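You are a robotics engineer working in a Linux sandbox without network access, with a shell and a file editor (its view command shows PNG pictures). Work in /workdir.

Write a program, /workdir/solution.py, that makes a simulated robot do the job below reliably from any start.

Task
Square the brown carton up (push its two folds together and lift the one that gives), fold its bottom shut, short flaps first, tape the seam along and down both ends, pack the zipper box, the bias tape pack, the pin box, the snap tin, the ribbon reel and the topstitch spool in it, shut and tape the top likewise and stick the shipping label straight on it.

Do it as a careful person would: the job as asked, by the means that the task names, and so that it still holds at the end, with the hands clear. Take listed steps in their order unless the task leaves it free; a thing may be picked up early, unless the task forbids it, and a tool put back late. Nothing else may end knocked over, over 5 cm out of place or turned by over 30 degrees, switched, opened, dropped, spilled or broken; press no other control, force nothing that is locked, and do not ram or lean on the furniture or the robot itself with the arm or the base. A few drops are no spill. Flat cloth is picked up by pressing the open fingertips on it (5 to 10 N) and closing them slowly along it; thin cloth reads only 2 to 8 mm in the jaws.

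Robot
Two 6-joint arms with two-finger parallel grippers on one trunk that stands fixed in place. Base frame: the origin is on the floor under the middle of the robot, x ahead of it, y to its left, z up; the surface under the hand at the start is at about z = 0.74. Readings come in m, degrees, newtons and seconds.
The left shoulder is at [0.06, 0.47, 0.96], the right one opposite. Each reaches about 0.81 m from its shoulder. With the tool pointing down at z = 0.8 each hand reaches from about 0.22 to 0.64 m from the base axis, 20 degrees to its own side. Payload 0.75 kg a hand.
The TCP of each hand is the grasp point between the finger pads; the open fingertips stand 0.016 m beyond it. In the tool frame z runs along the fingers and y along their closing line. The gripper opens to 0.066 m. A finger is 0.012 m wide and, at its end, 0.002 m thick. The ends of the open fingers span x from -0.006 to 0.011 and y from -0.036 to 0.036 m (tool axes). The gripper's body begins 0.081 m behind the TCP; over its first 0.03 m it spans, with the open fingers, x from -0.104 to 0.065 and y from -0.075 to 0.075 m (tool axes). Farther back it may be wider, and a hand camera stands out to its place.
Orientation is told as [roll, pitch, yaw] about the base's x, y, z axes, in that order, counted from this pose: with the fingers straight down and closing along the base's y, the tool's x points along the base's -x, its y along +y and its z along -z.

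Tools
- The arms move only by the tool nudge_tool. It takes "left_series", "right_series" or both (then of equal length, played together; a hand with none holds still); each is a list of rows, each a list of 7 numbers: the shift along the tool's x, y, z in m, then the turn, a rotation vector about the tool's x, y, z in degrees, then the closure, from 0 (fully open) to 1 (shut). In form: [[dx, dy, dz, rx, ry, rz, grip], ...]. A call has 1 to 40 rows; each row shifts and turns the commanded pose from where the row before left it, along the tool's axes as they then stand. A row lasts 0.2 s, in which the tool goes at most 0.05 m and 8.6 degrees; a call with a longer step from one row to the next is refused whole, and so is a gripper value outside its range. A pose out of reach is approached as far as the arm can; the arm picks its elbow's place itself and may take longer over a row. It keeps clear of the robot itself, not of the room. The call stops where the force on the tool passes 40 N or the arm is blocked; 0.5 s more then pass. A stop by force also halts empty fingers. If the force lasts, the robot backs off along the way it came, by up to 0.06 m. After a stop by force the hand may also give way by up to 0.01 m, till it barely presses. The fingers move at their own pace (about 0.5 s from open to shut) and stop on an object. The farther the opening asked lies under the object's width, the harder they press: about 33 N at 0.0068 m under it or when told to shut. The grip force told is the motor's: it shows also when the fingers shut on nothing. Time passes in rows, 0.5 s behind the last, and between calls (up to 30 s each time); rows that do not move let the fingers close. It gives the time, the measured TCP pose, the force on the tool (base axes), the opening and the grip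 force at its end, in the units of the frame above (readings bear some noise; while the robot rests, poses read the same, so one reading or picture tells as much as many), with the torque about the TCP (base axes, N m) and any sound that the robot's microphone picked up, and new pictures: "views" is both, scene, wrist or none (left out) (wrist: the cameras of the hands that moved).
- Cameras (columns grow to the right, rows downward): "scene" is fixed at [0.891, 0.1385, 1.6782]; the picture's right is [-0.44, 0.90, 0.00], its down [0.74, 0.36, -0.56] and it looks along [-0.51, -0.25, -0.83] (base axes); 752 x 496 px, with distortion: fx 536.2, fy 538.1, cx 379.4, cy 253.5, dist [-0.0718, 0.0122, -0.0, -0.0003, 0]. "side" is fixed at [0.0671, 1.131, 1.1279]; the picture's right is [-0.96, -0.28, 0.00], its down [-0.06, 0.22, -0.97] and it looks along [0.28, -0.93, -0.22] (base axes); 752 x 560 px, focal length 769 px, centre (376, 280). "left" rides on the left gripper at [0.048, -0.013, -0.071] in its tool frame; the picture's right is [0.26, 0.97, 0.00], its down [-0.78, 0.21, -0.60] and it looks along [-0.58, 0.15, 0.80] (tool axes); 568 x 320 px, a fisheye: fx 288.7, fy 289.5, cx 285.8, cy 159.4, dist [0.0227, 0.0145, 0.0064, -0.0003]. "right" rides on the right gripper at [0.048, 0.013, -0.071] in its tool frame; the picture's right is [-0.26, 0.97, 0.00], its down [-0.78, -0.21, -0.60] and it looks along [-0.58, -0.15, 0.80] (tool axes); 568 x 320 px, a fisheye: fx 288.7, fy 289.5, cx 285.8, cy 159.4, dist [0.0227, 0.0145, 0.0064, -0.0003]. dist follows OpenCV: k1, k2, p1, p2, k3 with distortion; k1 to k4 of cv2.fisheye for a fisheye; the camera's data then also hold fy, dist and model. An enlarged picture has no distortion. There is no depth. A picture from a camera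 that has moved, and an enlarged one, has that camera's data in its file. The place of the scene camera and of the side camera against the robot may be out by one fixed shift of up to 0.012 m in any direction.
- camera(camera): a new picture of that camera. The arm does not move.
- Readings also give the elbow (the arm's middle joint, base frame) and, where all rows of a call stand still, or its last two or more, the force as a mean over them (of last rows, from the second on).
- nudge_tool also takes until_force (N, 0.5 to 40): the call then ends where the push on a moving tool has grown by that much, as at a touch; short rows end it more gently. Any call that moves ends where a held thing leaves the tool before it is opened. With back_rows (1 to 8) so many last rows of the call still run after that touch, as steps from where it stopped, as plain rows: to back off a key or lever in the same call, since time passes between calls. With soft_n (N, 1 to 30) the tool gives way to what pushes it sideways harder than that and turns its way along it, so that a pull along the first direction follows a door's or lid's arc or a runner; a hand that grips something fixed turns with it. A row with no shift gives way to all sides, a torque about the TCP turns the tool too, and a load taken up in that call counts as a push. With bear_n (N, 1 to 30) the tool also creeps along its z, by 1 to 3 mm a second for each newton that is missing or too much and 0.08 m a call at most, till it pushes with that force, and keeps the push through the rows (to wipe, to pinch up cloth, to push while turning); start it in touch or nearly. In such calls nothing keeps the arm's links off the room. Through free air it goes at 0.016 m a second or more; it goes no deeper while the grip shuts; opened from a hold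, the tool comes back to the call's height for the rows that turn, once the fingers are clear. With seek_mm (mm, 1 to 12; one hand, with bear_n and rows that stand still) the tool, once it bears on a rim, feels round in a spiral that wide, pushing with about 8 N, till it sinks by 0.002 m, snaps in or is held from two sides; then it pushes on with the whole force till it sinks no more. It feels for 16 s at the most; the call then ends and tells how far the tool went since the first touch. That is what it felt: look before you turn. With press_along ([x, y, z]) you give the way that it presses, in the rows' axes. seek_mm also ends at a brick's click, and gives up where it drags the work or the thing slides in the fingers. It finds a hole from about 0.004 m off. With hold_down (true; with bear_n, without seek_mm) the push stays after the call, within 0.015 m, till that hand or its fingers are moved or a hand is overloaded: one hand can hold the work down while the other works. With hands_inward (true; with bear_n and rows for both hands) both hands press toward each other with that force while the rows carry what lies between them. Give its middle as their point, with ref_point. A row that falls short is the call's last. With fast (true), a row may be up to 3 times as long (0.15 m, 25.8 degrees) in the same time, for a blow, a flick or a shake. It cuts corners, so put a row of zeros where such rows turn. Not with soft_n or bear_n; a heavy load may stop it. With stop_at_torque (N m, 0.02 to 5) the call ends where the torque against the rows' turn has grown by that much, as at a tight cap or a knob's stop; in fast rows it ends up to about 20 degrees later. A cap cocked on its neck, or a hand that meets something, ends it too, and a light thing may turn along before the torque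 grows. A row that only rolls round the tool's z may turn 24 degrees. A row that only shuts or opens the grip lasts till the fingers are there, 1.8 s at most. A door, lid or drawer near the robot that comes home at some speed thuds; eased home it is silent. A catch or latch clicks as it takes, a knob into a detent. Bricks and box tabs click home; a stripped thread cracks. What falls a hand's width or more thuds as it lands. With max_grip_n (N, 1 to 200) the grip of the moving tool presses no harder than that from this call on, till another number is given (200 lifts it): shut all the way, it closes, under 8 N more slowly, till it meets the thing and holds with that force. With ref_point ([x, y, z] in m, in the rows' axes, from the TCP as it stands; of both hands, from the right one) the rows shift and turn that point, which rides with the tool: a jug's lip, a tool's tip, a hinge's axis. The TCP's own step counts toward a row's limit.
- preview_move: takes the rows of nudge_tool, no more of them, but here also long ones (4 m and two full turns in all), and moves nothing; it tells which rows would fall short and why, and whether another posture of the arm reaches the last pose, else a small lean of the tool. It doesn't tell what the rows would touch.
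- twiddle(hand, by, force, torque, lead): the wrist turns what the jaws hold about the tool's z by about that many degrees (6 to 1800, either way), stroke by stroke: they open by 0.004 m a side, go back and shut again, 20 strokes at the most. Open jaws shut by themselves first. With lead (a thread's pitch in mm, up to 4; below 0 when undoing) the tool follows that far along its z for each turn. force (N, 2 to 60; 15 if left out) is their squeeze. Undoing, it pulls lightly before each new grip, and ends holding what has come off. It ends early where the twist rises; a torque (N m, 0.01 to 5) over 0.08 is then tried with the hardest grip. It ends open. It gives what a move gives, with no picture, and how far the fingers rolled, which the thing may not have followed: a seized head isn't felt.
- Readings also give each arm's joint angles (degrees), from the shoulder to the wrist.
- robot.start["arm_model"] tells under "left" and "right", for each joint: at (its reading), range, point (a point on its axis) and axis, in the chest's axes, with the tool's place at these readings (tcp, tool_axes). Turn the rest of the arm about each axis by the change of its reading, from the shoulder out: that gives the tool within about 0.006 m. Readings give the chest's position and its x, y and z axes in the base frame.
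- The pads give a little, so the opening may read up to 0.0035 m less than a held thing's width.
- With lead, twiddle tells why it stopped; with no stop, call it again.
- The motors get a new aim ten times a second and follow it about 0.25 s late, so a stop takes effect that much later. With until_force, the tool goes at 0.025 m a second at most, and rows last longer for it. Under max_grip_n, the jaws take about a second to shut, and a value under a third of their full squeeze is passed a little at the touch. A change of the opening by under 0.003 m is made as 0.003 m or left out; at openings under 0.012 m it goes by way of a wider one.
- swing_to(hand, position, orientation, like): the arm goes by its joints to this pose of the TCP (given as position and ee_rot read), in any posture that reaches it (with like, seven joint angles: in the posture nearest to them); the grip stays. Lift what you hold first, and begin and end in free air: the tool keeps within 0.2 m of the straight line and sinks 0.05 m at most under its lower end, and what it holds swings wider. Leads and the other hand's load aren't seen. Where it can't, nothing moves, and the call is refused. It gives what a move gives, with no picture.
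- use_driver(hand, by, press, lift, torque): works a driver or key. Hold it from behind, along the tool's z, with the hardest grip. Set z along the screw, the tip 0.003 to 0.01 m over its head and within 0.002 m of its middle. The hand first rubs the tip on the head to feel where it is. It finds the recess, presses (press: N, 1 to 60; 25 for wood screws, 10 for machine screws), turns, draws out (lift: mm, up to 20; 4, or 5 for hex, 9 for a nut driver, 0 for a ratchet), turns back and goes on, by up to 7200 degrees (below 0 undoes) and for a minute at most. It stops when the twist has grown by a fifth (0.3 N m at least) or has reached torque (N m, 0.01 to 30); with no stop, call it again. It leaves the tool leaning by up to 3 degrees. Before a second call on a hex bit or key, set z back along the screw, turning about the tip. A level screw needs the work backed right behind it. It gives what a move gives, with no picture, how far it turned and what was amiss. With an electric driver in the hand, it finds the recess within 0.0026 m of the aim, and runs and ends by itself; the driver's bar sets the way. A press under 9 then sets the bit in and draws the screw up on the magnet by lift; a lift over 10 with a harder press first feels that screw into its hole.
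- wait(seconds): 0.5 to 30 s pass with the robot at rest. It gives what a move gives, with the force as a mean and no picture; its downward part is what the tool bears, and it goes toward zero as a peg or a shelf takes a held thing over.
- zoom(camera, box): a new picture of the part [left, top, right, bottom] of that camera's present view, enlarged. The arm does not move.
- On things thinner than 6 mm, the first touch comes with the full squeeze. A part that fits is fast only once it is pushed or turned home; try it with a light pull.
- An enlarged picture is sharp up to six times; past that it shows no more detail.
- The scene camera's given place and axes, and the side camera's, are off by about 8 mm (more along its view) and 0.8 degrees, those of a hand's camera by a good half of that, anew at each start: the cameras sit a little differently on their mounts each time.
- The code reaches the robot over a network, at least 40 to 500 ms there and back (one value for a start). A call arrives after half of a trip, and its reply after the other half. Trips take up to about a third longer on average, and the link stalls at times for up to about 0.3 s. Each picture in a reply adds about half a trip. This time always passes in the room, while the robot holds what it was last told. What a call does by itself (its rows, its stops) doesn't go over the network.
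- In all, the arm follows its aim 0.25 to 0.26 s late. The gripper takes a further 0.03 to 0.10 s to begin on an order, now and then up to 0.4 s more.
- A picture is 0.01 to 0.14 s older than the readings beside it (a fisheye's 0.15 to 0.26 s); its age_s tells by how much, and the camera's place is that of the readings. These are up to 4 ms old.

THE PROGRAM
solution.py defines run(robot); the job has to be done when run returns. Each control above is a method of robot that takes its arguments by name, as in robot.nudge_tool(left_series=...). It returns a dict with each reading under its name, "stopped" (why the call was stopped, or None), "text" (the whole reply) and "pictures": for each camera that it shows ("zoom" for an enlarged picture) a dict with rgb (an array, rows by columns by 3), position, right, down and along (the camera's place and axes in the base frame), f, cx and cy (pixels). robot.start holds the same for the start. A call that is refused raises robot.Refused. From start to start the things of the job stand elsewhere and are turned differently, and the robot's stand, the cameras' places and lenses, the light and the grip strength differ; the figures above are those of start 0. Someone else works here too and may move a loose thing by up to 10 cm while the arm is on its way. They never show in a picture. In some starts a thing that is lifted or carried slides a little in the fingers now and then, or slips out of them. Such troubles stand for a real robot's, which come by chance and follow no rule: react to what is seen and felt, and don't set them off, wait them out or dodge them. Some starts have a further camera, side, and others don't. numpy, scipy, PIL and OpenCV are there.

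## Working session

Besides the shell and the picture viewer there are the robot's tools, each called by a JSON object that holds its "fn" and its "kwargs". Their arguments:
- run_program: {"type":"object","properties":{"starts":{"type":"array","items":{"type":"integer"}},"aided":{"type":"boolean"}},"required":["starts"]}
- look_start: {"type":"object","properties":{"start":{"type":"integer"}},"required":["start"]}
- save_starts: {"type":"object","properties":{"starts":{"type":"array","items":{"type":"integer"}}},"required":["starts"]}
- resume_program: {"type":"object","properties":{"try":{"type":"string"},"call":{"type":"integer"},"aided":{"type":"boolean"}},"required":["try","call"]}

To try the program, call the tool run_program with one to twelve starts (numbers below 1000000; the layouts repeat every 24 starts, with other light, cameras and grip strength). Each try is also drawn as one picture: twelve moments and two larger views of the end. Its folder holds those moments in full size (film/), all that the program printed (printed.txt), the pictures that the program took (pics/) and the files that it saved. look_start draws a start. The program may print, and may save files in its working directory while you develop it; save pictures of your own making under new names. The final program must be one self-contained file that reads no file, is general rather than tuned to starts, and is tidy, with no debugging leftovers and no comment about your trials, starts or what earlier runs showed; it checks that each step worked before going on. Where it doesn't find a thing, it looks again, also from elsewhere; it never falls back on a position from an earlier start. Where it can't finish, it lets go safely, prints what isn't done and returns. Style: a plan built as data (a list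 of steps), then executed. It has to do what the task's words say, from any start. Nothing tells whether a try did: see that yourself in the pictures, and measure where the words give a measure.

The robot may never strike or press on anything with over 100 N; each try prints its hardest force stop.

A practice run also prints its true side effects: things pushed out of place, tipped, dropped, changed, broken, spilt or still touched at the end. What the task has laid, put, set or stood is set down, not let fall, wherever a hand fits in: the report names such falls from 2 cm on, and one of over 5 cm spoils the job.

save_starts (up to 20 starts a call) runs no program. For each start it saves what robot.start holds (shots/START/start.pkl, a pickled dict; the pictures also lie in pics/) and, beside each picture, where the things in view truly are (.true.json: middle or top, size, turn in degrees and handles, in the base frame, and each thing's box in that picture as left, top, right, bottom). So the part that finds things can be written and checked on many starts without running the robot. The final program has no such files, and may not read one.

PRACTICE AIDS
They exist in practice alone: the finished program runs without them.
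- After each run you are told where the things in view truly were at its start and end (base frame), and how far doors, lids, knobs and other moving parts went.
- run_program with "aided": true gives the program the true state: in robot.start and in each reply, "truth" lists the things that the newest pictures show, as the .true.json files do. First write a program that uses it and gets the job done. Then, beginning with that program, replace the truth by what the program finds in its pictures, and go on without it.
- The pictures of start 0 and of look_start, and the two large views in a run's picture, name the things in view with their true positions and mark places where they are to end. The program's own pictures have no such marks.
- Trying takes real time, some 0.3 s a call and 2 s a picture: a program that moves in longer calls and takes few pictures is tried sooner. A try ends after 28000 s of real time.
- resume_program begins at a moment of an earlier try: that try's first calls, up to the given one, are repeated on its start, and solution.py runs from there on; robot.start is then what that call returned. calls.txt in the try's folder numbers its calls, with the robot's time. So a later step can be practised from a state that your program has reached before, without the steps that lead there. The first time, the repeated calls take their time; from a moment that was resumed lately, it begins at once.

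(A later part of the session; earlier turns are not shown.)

View /tmp/m.png

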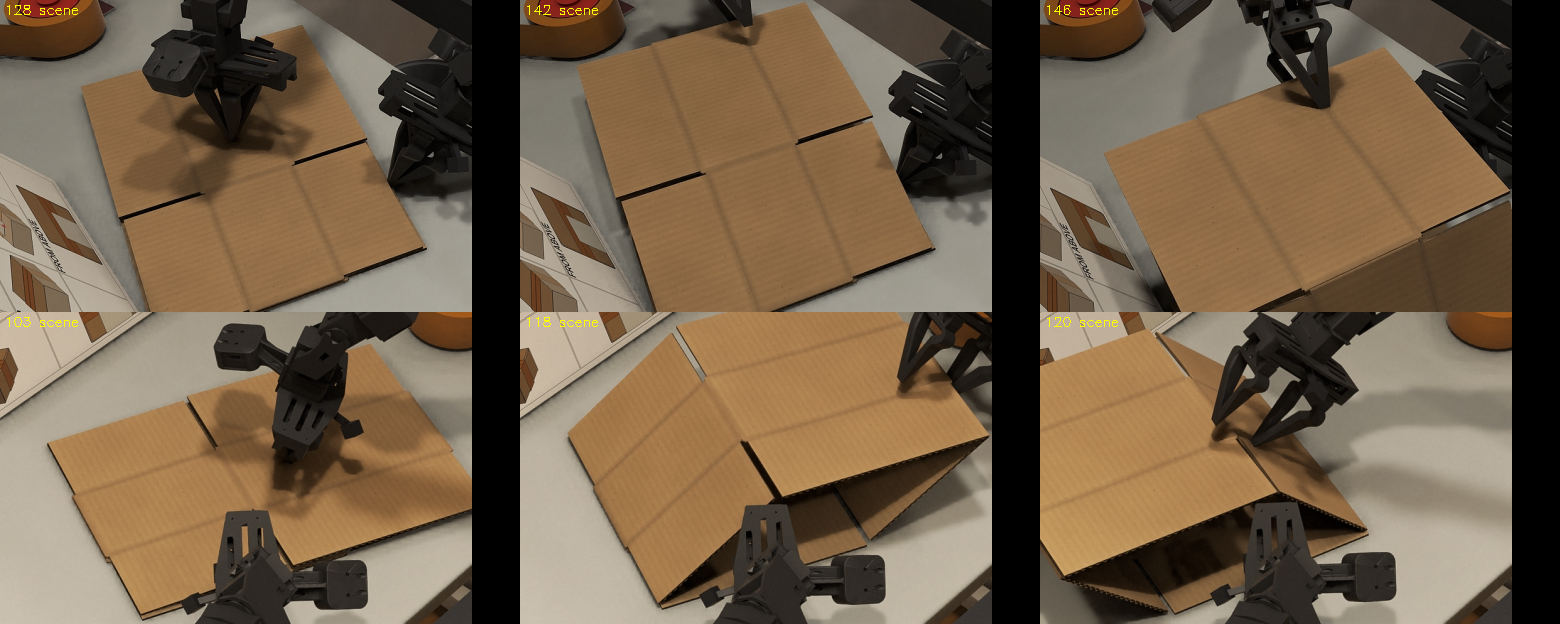

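```bash
cd /workdir && ls dev && wc -l dev/*.py
```

```text
L
__pycache__
build.py
core.py
data.py
dbg.py
dry.py
dryall.sh
ed.py
eyes.py
geom.py
harness.py
job.py
job_v1.py
lib.py
loader.py
mont.py
pk.py
replay.py
servo_fit.py
sight.py
st
t_cal.py
t_dims.py
t_finger.py
t_finger2.py
t_flap.py
t_poses.py
t_reg.py
t_reg2.py
t_roller.py
t_run.py
t_survey.py
viz.py
vt.py
x_crease.py
x_flip.py
x_gun.py
x_gunback.py
x_long.py
x_pack.py
x_short.py
x_tape.py
x_tipup.py
x_yaw.py
    39 dev/build.py
   307 dev/core.py
    22 dev/data.py
    60 dev/dbg.py
    69 dev/dry.py
     9 dev/ed.py
   247 dev/eyes.py
    29 dev/geom.py
   143 dev/harness.py
  1024 dev/job.py
   295 dev/job_v1.py
   109 dev/lib.py
     4 dev/loader.py
    12 dev/mont.py
    11 dev/pk.py
    26 dev/replay.py
    25 dev/servo_fit.py
   353 dev/sight.py
    35 dev/t_cal.py
    34 dev/t_dims.py
    14 dev/t_finger.py
    25 dev/t_finger2.py
    23 dev/t_flap.py
    25 dev/t_poses.py
    36 dev/t_reg.py
    10 dev/t_reg2.py
    20 dev/t_roller.py
    36 dev/t_run.py
    16 dev/t_survey.py
    43 dev/viz.py
    17 dev/vt.py
    19 dev/x_crease.py
    45 dev/x_flip.py
    56 dev/x_gun.py
    55 dev/x_gunback.py
    35 dev/x_long.py
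    58 dev/x_pack.py
    23 dev/x_short.py
    27 dev/x_tape.py
    27 dev/x_tipup.py
    33 dev/x_yaw.py
  3496 total
```

```bash
cd /workdir && sed -n 1,420p dev/job.py
```

```text
import contextlib

from eyes import *

# ---------------------------------------------------------------- the things of the job

TIP, SHUT_BLADE, OPEN_BLADE = vec(0, 0, 0.016), vec(0, -0.002, 0.016), vec(0, -0.0355, 0.016)
HALF_LENGTH, HALF_WIDTH, FLAP = 0.122, 0.087, 0.083
FLAT_EDGE, LEFT_FOLD, RIGHT_FOLD = 0.1355, -0.12, 0.29
BOTTOM_UP, UPRIGHT = 0.185, 0.101

SIZES = {'zipper box': (0.095, 0.044, 0.028), 'bias tape pack': (0.08, 0.05, 0.022),
         'pin box': (0.072, 0.046, 0.024), 'snap tin': (0.054, 0.054, 0.03),
         'ribbon reel': (0.052, 0.052, 0.028), 'topstitch spool': (0.039, 0.039, 0.056)}
ITEM_GRIP, FULL_GRIP = 12, 200

# Where each item stands in the carton, clear of the short flaps' swing; the hand's lean there; how far off its middle
# it is held; and how far it is slid toward the robot at the end, pushing its neighbour along.
SLOTS = {'pin box': (vec(0.033, -0.029, 0.007), 5, 0.023, 0), 'snap tin': (vec(0.028, 0.022, 0.007), 14, 0, 0.02),
         'ribbon reel': (vec(-0.025, 0.051, 0.007), 22, 0, 0), 'bias tape pack': (vec(-0.028, -0.026, 0.007), 5, 0.02, 0),
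         'zipper box': (vec(-0.014, -0.029, 0.031), 6, 0.018, 0), 'topstitch spool': (vec(-0.013, 0.053, 0.035), 18, 0, 0)}

GUN_GRIP, GUN_ROLLER, GUN_NOSE = vec(-0.05, -0.017, -0.005), vec(0.141, -0.05, 0), vec(0.153, -0.05, -0.029)
GUN_PARTS = [((0.0365, 0.0095, -0.029), (0.106, 0.106, 0.058)), ((-0.085, -0.017, -0.029), (0.14, 0.024, 0.047))]
GUN_TO_TOOL = np.diag([1.0, -1.0, -1.0])
GUN_UPRIGHT = rot(Z * -90) @ rot(Y * 90)
GUN_BEARING, GUN_REACH, GUN_ASIDE, HANDLE_WIDTH = -8.0, 0.47, -0.63, 0.022

FEEDER_MIDDLE, FEEDER_SIZE = vec(0.014, 0, -0.075), (0.144, 0.12, 0.076)


def at(place, R, point, grip=None):
    """The waypoint that brings a point of the tool to a place."""
    return place - R @ point, R, grip


def closure(width):
    return float(np.clip(1 - width / OPENING, 0, 1))


def hand_points(opening):
    """Points of the fingers and the gripper's body that come nearest to things beside the work."""
    fingers = [(x, side * (opening / 2 + 0.003 + min(0.035, 0.47 * back)), 0.016 - back)
               for back in (0, 0.015, 0.03, 0.05, 0.075) for side in (1, -1)
               for x in (max(-0.03, -0.006 - 0.4 * back), min(0.03, 0.011 + 0.4 * back))]
    cube = [(0.066, y, z) for y in (-0.026, 0, 0.026) for z in (-0.062, -0.09)]
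    rail = [(x, y, -0.081) for x in (-0.03, 0.03) for y in (-0.075, -0.04, 0, 0.04, 0.075)]
    return np.array(fingers + cube + rail + [(-0.11, y, -0.098) for y in (-0.024, 0.024)])


BENCH = Frame((0.435, -0.15, TABLE), -47.0)
HAND_OVER = Frame((0.335, 0.069, TABLE), 43.0)
LEFT_ASIDE, RIGHT_ASIDE = (vec(0.34, 0.28, 0.98), attitude(-30, 0)), (vec(0.33, -0.33, 1.02), attitude(25, 10))
OVERLOOKS = (((0.4, 0.15), (0.42, -0.2), 10), ((0.57, 0.17), (0.57, -0.15), 10), ((0.42, 0.5), (0.47, -0.55), 10),
             ((0.52, 0.33), (0.5, -0.42), -15), ((0.36, 0.02), (0.36, -0.35), 40), ((0.6, 0.0), (0.36, -0.62), 20))
SPARE_SPOTS = [vec(x, y, TABLE) for x in (0.36, 0.39, 0.42, 0.45) for y in np.arange(0.24, 0.73, 0.02)]
NEAR, FAR, LONG, SHORT = 0, 2, (0, 2), (1, 3)
TRIES = 4


class Job:
    def __init__(self, rig, eyes):
        self.rig, self.eyes = rig, eyes
        self.left, self.right = rig.left, rig.right
        self.attempt, self.items, self.spare_spots = 0, {}, []
        self.flat, self.shear = None, 2.0
        self.label = self.gun = self.gun_home = None
        self.carton, self.rim, self.flaps = BENCH, None, np.zeros(4)
        self.roller, self.aside = GUN_TO_TOOL.T @ (GUN_ROLLER - GUN_GRIP), 0.0

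    def flap_point(self, across, side, angle, radius, along=0.0, off=0.0):
        """A point on a flap that is folded inward by an angle, `off` beyond its middle plane."""
        half, rim = (HALF_WIDTH, self.rim) if across else (HALF_LENGTH, self.rim - 0.004)
        out = side * (half - radius * sind(angle) - off * cosd(angle))
        height = rim + 0.002 + radius * cosd(angle) - off * sind(angle)
        return self.carton(along, out, height) if across else self.carton(out, along, height)

    def feeder_clearance(self, points):
        return Frame(self.label(*FEEDER_MIDDLE), self.label.yaw).clearance(FEEDER_SIZE, points)

    # ------------------------------------------------------------ looking

    def view(self, **views):
        """Points the hands' cameras, each given as (target, heading, elevation, distance), past the open fingers."""
        poses = {}
        for side, (target, heading, elevation, distance) in views.items():
            for step in range(8):
                down = elevation - 3 * step
                ray = rot(Z * heading) @ vec(cosd(down), 0, -sind(down))
                poses[side] = at(target - ray * (distance + 0.015 * step), attitude(heading, 68 - down),
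                                 vec(0.048, 0, -0.071), 0)
                if self.rig.arms[side].reaches(*poses[side][:2]):
                    break
        self.rig.swing(**poses)

    def overlooks(self):
        """Looks over both tables, from one place after another."""
        self.rise()
        for left, right, heading in OVERLOOKS:
            self.view(left=(vec(*left, TABLE), -heading, 66, 0.42), right=(vec(*right, TABLE), heading, 66, 0.42))
            yield self.eyes.take(*SIDES)

    def survey(self):
        pictures, places = [], {}
        for count, pair in enumerate(self.overlooks(), 1):
            pictures += pair
            if count == 3:
                self.flat, self.shear = self.eyes.flat(pictures, None, (2,))
            if count >= 3 and len(places := self.eyes.layout(pictures)) == len(SHAPES):
                break
        else:
            raise Setback('not found: ' + ', '.join(name for name in SHAPES if name not in places))
        self.gun, self.label, self.items = places.pop('tape gun'), places.pop('label'), places
        self.gun_home = self.gun
        self.spare_spots = [spot for spot in SPARE_SPOTS if self.eyes.is_bare(pictures, spot, 0.05)]
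        self.look_at_flat()

    def find(self, name):
        """Looks for an item that is not where it was; tells whether it is on a table."""
        for pictures in self.overlooks():
            if place := self.eyes.thing(pictures, name):
                self.items[name] = place
                return not (self.rim and beyond(self.carton.local(place.origin), 0, HALF_LENGTH, HALF_WIDTH) < 0)
        return False

    def rise(self):
        """Lifts hands that are low straight up, as far as they reach."""
        for side, arm in self.rig.arms.items():
            heights = [z for z in np.arange(1.0, arm.p[2], -0.02) if arm.reaches(vec(*arm.p[:2], z), arm.R)]
            if heights:
                self.rig.move(**{side: (vec(*arm.p[:2], heights[0]),)}, speed=0.15)

    def look_at_flat(self):
        middle = self.flat(0.085, 0, 0.02)
        self.view(left=(self.flat(0, 0, 0.02), -50, 48, 0.4), right=(middle, 25, 62, 0.4))
        self.flat, self.shear = self.eyes.flat(self.eyes.take(*SIDES), self.flat, (2, 18, 35, 55, 77))

    def see_carton(self, sides=SIDES, loose=range(4)):
        """Updates the standing carton from where the hands are; `loose` names the flaps that may have moved."""
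        pictures = self.eyes.take(*sides)
        self.carton, self.shear, self.flaps = self.eyes.carton(pictures, self.carton, Z * (self.rim - 0.0495), 0, self.flaps,
                                                               90 * (self.rim == UPRIGHT), loose)
        return pictures

    def look_at_carton(self, loose=range(4)):
        middle = self.carton(0, 0, self.rim / 2 + 0.03)
        self.view(left=(middle, -78, 44, 0.41), right=(middle, 45, 58, 0.39))
        return self.see_carton(SIDES, loose)

    def look_at_tool(self, side, name, place, *view):
        """The gun's or the label's place, from close by; if it has moved, it is looked for around its old place."""
        for x, y in ((0, 0), (0.08, 0.08), (-0.05, 0.12), (0.06, -0.1), (-0.1, 0)):
            target = Frame(place.origin + vec(x, y, 0), 0)
            for _ in range(3):
                self.view(**{side: (target.origin, *view)})
                found = self.eyes.thing(self.eyes.take(side), name, place)
                if not found or (name == 'label' and found.gap(self.carton) < 0.12):
                    break
                if found.gap(target) < 0.04:
                    return found
                place = target = found
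        raise Setback(f'the {name} is nowhere to be seen')

    # ------------------------------------------------------------ items

    @staticmethod
    def grasp_height(name):
        height = SIZES[name][2]
        return min(height, 0.85 * height + 0.003)

    def best_grasp(self, side, name):
        """The heading, lean, sideways lean and opening that reach an item with the most room; None if none does."""
        arm, item, (length, width, _) = self.rig.arms[side], self.items[name], SIZES[name]
        place = item(0, 0, self.grasp_height(name))
        bearing = arm.bearing(place)
        turns = range(-80, 81, 10) if length == width else [wrap(item.yaw - bearing, 180)]
        options = sorted((0.15 * lean + 0.4 * abs(roll) + 0.02 * abs(turn) + 300 * (0.022 - spare), turn, lean, roll, spare)
                         for turn in turns for lean in range(0, 46, 5) for roll in (0, 5, -5, 10, -10)
                         for spare in (0.022, 0.013))
        best, best_score = None, -np.inf
        for cost, turn, lean, roll, spare in options:
            if 12 - cost < best_score:
                break
            R = attitude(bearing + turn, lean) @ rot(X * roll)
            if arm.slack(place, R) < 0.004 or arm.slack(place + Z * 0.12 - R[:, 2] * 0.02, R) < 0:
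                continue
            hand = place + hand_points(min(OPENING, width + spare)) @ R.T
            points = np.vstack([hand, hand + Z * 0.035 - R[:, 2] * 0.01])
            room = min([0.012, self.feeder_clearance(points)] +
                       [other.clearance(SIZES[key], points) for key, other in self.items.items() if key != name])
            score = 1000 * (room + 2 * min(room, 0)) - cost
            if score > best_score:
                best, best_score = (bearing + turn, lean, roll, width + spare), score
        return best

    def holds(self, side, width):
        return -0.008 < self.rig.arms[side].width - width < 0.006

    def grasp_for(self, side, name, lean):
        """How to take an item: with a lean given, as it lies on the hand-over spot."""
        item, (length, width, _) = self.items[name], SIZES[name]
        turn = (length != width) * wrap(item.yaw - HAND_OVER.yaw, 180)
        if lean is None and (grasp := self.best_grasp(side, name)):
            return grasp
        if lean is not None and item.gap(HAND_OVER) < 0.025 and abs(turn) < 20:
            return HAND_OVER.yaw + turn, lean, 0, OPENING
        raise Setback(f'the {name} is out of reach')

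    def still_there(self, side, name, within):
        """Looks at an item from where the hand is; tells whether it lies where it was seen before."""
        before, seen = self.items[name], self.eyes.thing(self.eyes.take(side), name, self.items[name])
        self.items[name] = seen or before
        return seen and seen.gap(before) < within

    def try_pick(self, side, name, lean, offset):
        """Looks at an item from close by and grips it. Returns the tool's axes against the item's, or None."""
        def gripping(lift=0.0):
            item = self.items[name]
            frame = Frame(item.origin, heading + (length != width) * wrap(item.yaw - heading, 180))
            R = frame.R @ held
            return frame(offset, 0, self.grasp_height(name) + lift) - R[:, 2] * 0.25 * min(lift, 0.08), R

        arm, (length, width, _) = self.rig.arms[side], SIZES[name]
        heading, tilt, _, _ = self.grasp_for(side, name, lean)
        self.view(**{side: (self.items[name](0, 0, SIZES[name][2]), heading, 64 - tilt / 2, 0.21)})
        if (seen := self.still_there(side, name, 0.025)) is None and not self.find(name):
            raise Setback(f'the {name} is nowhere to be seen')
        if not seen:
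            return None
        heading, tilt, roll, opening = self.grasp_for(side, name, lean)
        held = attitude(0, tilt) @ rot(X * roll)
        self.rig.move(**{side: [gripping(0.07), gripping(0.032)]}, speed=0.15, rest=1)
        if self.still_there(side, name, 0.012):
            self.rig.move(**{side: [(*gripping(0.028), closure(opening)), gripping()]}, speed=0.08)
            self.rig.move(**{side: (None, None, 1)}, rest=4, free=(), max_grip_n=ITEM_GRIP)
            self.eyes.note(f'shut {arm.width:.4f}')
            for lift, speed in ((0.02, 0.06), (0.1, 0.15)):
                if self.holds(side, width):
                    self.rig.move(**{side: gripping(lift)}, speed=speed, free=())
            if self.holds(side, width):
                return held
            self.eyes.note(f'missed {arm.width:.4f}')
            self.rig.move(**{side: (None, None, closure(opening))}, rest=2, free=())
        self.rig.move(**{side: (vec(*arm.goal[0][:2], TABLE + 0.13),)})
        return None

    def pick(self, side, name, lean=None, offset=0.0):
        """Takes an item from the table; with a lean given, from the hand-over spot."""
        for _ in range(6):
            held = self.try_pick(side, name, lean, offset)
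            if held is not None:
                return held
        raise Setback(f'the {name} could not be picked up')

    def put(self, side, way_in, R):
        """Sets a held item down at the end of a way, and leaves by it. Tells whether it was still held."""
        arm, way = self.rig.arms[side], [(place, R) for place in way_in]
        self.rig.move(**{side: way[:-2]}, speed=0.15)
        if arm.width > 0.012:
            self.rig.move(**{side: [way[-2], (way_in[-1] - Z * 0.002, R)]}, speed=0.06, free=())
        held = arm.width > 0.012
        self.eyes.note(f'put {arm.width:.4f} lag {(arm.p - arm.goal[0])[2]:.4f}')
        self.rig.move(**{side: (None, None, closure(arm.width + 0.009) if held else 1)}, rest=3, free=())
        self.rig.move(**{side: [(way_in[-1] + Z * 0.03, R)] + way[-3::-1]}, speed=0.12)
        return held

    def shift(self, side, name, spot):
        """Moves an item to another spot of the table."""
        held, arm = self.pick(side, name), self.rig.arms[side]
        length, width, _ = SIZES[name]
        place = spot(0, 0, self.grasp_height(name))
        heading = arm.bearing(place) if length == width and held[0, 2] > sind(18) else spot.yaw
        R = rot(Z * heading) @ held
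        self.rig.swing(**{side: (place + Z * 0.11, R)})
        if not self.put(side, [place + Z * 0.11, place + Z * 0.035, place + Z * 0.01, place], R):
            self.find(name)
            raise Setback(f'the {name} slipped from the fingers')
        self.items[name] = Frame(spot.origin, heading)

    def in_the_way(self, name):
        item, (length, width, _) = self.items[name], SIZES[name]
        extent = (length * abs(sind(item.yaw)) + width * abs(cosd(item.yaw)) if length != width else width) / 2
        return item.origin[1] - extent < (0.18 if item.origin[0] < 0.4 else 0.14)

    def bring(self, name, spot):
        """The left hand takes an item to a spot; the right one passes on what the left cannot reach."""
        if self.best_grasp('left', name) is None:
            self.rig.move(left=LEFT_ASIDE)
            self.shift('right', name, HAND_OVER)
        self.rig.move(right=RIGHT_ASIDE)
        self.shift('left', name, spot)

    def spare_spot(self):
        """The bare spot that has most room around it, up to a hand's width; of those, the nearest."""
        def merit(spot):
            room = min(np.linalg.norm(item.origin - spot) for item in self.items.values())
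            return min(room, self.feeder_clearance(spot[None] + Z * 0.03), 0.13) - 0.1 * spot[1] - 0.05 * spot[0]

        if not self.spare_spots:
            raise Setback('there is no room to set things aside')
        return Frame(max(self.spare_spots, key=merit), 0)

    def clear_table(self):
        """Sets aside the items that lie where the carton is worked on."""
        while names := list(filter(self.in_the_way, self.items)):
            name = min(names, key=lambda key: (self.best_grasp('left', key) is None, HAND_OVER.gap(self.items[key])))
            self.bring(name, self.spare_spot())

    def pack(self, name):
        slot, lean, offset, slide = SLOTS[name]
        self.bring(name, HAND_OVER)
        self.rig.move(left=LEFT_ASIDE)
        height = self.grasp_height(name)
        over = (HAND_OVER.origin + vec(-0.015, -0.03, 0.225 + height), attitude(HAND_OVER.yaw, max(lean, 20)))
        self.rig.move(right=over)
        self.pick('right', name, max(lean, 13), offset)
        self.rig.move(right=over, free=())
        place = slot + vec(0, offset, height)
        way_in = [self.carton(0, place[1], 0.225 + height), self.carton(*place + vec(0, slide, 0.048)),
                  self.carton(*place + vec(0, slide, 0.004)), self.carton(*place)]
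        self.put('right', way_in, attitude(self.carton.yaw + 90, lean))
        self.view(right=(self.carton(0, 0, 0.04), HAND_OVER.yaw, 68, 0.3))
        pictures = self.see_carton(['right'], ())
        inside = self.eyes.thing(pictures, name, Frame(self.carton(*slot), self.carton.yaw + 90))
        if not (inside and inside.gap(self.carton) < 0.1) and self.find(name):
            raise Setback(f'the {name} is not in the carton')
        del self.items[name]

    # ------------------------------------------------------------ the flat carton

    @staticmethod
    def on_ledge(flat, y, z):
        R = flat.R @ attitude(np.interp(flat.origin[1], (-0.19, -0.11), (68, 80)), 40, 90)
        return at(flat(-0.02, y - FLAT_EDGE, z), R, SHUT_BLADE, 1)

    @staticmethod
    def scooping(flat, angle, radius, z):
        place = flat(0.12 + radius * cosd(angle), -0.03, z + radius * sind(angle))
        return at(place, flat.R @ attitude(180, 45, 90), OPEN_BLADE, 0)

    def room_at(self, flat):
        """The least room that the hands and the opening carton have with the carton lying there."""
        reach = min(self.left.slack(*self.on_ledge(flat, 0.019, -0.006)[:2]),
                    self.right.slack(*self.scooping(flat, 145, 0.157, 0)[:2]))
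        outline = flat.local(np.array([self.label(x, y, 0) for x in np.linspace(-0.058, 0.086, 13) for y in (-0.06, 0.06)]))
        wall = (LEFT_FOLD - outline[:, 0]) * sind(42) - outline[:, 2] * cosd(42)
        feeder = np.maximum(wall, outline[:, 1] - FLAT_EDGE).min()
        place, R, _ = self.scooping(flat, 0, 0.185, 0)
        points = np.vstack([place + hand_points(OPENING) @ R.T,
                            [flat(RIGHT_FOLD, y, 0.01) for y in np.linspace(-FLAT_EDGE, FLAT_EDGE, 20)]])
        gun = min(Frame(self.gun(*middle), self.gun.yaw).clearance(size, points) for middle, size in GUN_PARTS)
        far = max(flat(x, FLAT_EDGE, 0)[0] for x in (LEFT_FOLD, RIGHT_FOLD))
        place, R, _ = self.on_ledge(flat, -0.017, 0)
        return min(reach + 0.004, feeder, gun, flat(0, -FLAT_EDGE, 0)[0] - 0.33, (place - HAND * R[:, 2])[0] - 0.245, 0.67 - far,
                   -0.04 - flat.origin[1], (flat.yaw + 118) / 400, (-80 - flat.yaw) / 400)

    def pressing(self, flat, x, grip, lift=0.0, facing=None):
        """The right fingertips on a point of the flat carton's middle line, or over it.

        The hand points away from its shoulder when the carton lies at `facing`, and turns with the carton."""
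        facing, place = facing or flat, flat(x, 0, 0.011 if grip == 0 else 0.008)
        reach = np.linalg.norm((place - self.right.shoulder)[:2])
        R = attitude(self.right.bearing(facing(x, 0, 0)) + flat.yaw - facing.yaw, np.interp(reach, (0.45, 0.72), (10, 35)))
        return at(place + Z * (lift or -np.interp(reach, (0.35, 0.6), (0.004, 0.012))), R, TIP, grip)

    def drag(self, x, end, grip):
        """Carries a point of the flat carton to where it is on `end`."""
        def on_way(share, lift=0.0):
            return self.pressing(self.flat.toward(end, share), x, grip, lift, self.flat.toward(end, 0.5))

        self.rig.move(right=[on_way(0, 0.08), on_way(0, 0.02)])
        self.rig.move(right=[on_way(share) for share in np.linspace(0, 1, 5)], speed=0.05, rest=1, free=())
        self.rig.move(right=on_way(1, 0.06), speed=0.08)
        self.flat = end

    def line_up(self):
        """Slides the flat carton to where both hands can work on it: turned by an end, shifted by its middle."""
        places = [Frame((x, y, TABLE), yaw) for x in (0.46, 0.475, 0.49, 0.505) for y in np.arange(-0.23, -0.04, 0.01)
                  for yaw in (-90, -97, -104, -111)]
        goal = max(places, key=lambda place: min(self.room_at(place), 0.025) - 0.02 * place.gap(self.flat)
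                   - 0.00003 * abs(place.yaw - self.flat.yaw))
        for count in range(10):
            self.look_at_flat()
            flat = self.flat
            if self.room_at(flat) > min(self.room_at(goal) - 0.008, 0.006) - 0.001 * count or self.shear > 8:
                return
            yaw = flat.yaw + np.clip(goal.yaw - flat.yaw, -20, 20)
            if abs(yaw - flat.yaw) < 3:
                self.drag(0.085, Frame(goal.origin, flat.yaw), 0)
            else:
                ends = {x: Frame(flat(pivot, 0, 0) - rot(Z * yaw) @ X * pivot, yaw) for x, pivot in ((-0.095, 0.2), (0.22, 0))}
                x = min(ends, key=lambda key: goal.gap(ends[key]))
                self.drag(x, ends[x], 1)
        raise Setback('the flat carton does not slide to its place')

    def touch_table(self, side, pose, point, firmness):
        """Lowers a fingertip step by step until the table holds it back. Returns the height at which it reads there."""
        arm, step = self.rig.arms[side], min(0.003, 0.7 * firmness)
        self.rig.move(**{side: pose(0.025)})
        for z in np.arange(0.007, -0.02, -step):
            self.rig.move(**{side: pose(z)}, speed=0.025, free=(), until_force=40)
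            height = (arm.p + arm.R @ point)[2] - TABLE
            if self.rig.reply['stopped']:
                return z + 2 * step
            if height - z > firmness:
                break
        return height

    def push_folds(self):
        def pushing(gap, z):
            return {'left': at(self.flat(LEFT_FOLD - gap, -0.035, z), attitude(-75, 38), TIP, 1),
                    'right': at(self.flat(RIGHT_FOLD + gap, -0.035, z + 0.005), self.flat.R @ attitude(180, 5, 90), TIP, 1)}

        self.rig.swing(**pushing(0.02, 0.12))
        self.rig.move(**pushing(0.02, 0.02))
        self.rig.move(**together([pushing(0.02, 0.001), pushing(-0.006, 0.001)]), speed=0.025, until_force=30, free=())
        self.rig.move(**together([pushing(0.02, 0.006), pushing(0.02, 0.1)]), speed=0.08)

    def hold_ledge(self, height):
        """The left fingertips slip over the edge of the lower long flap at this height, and press it on the table.
```

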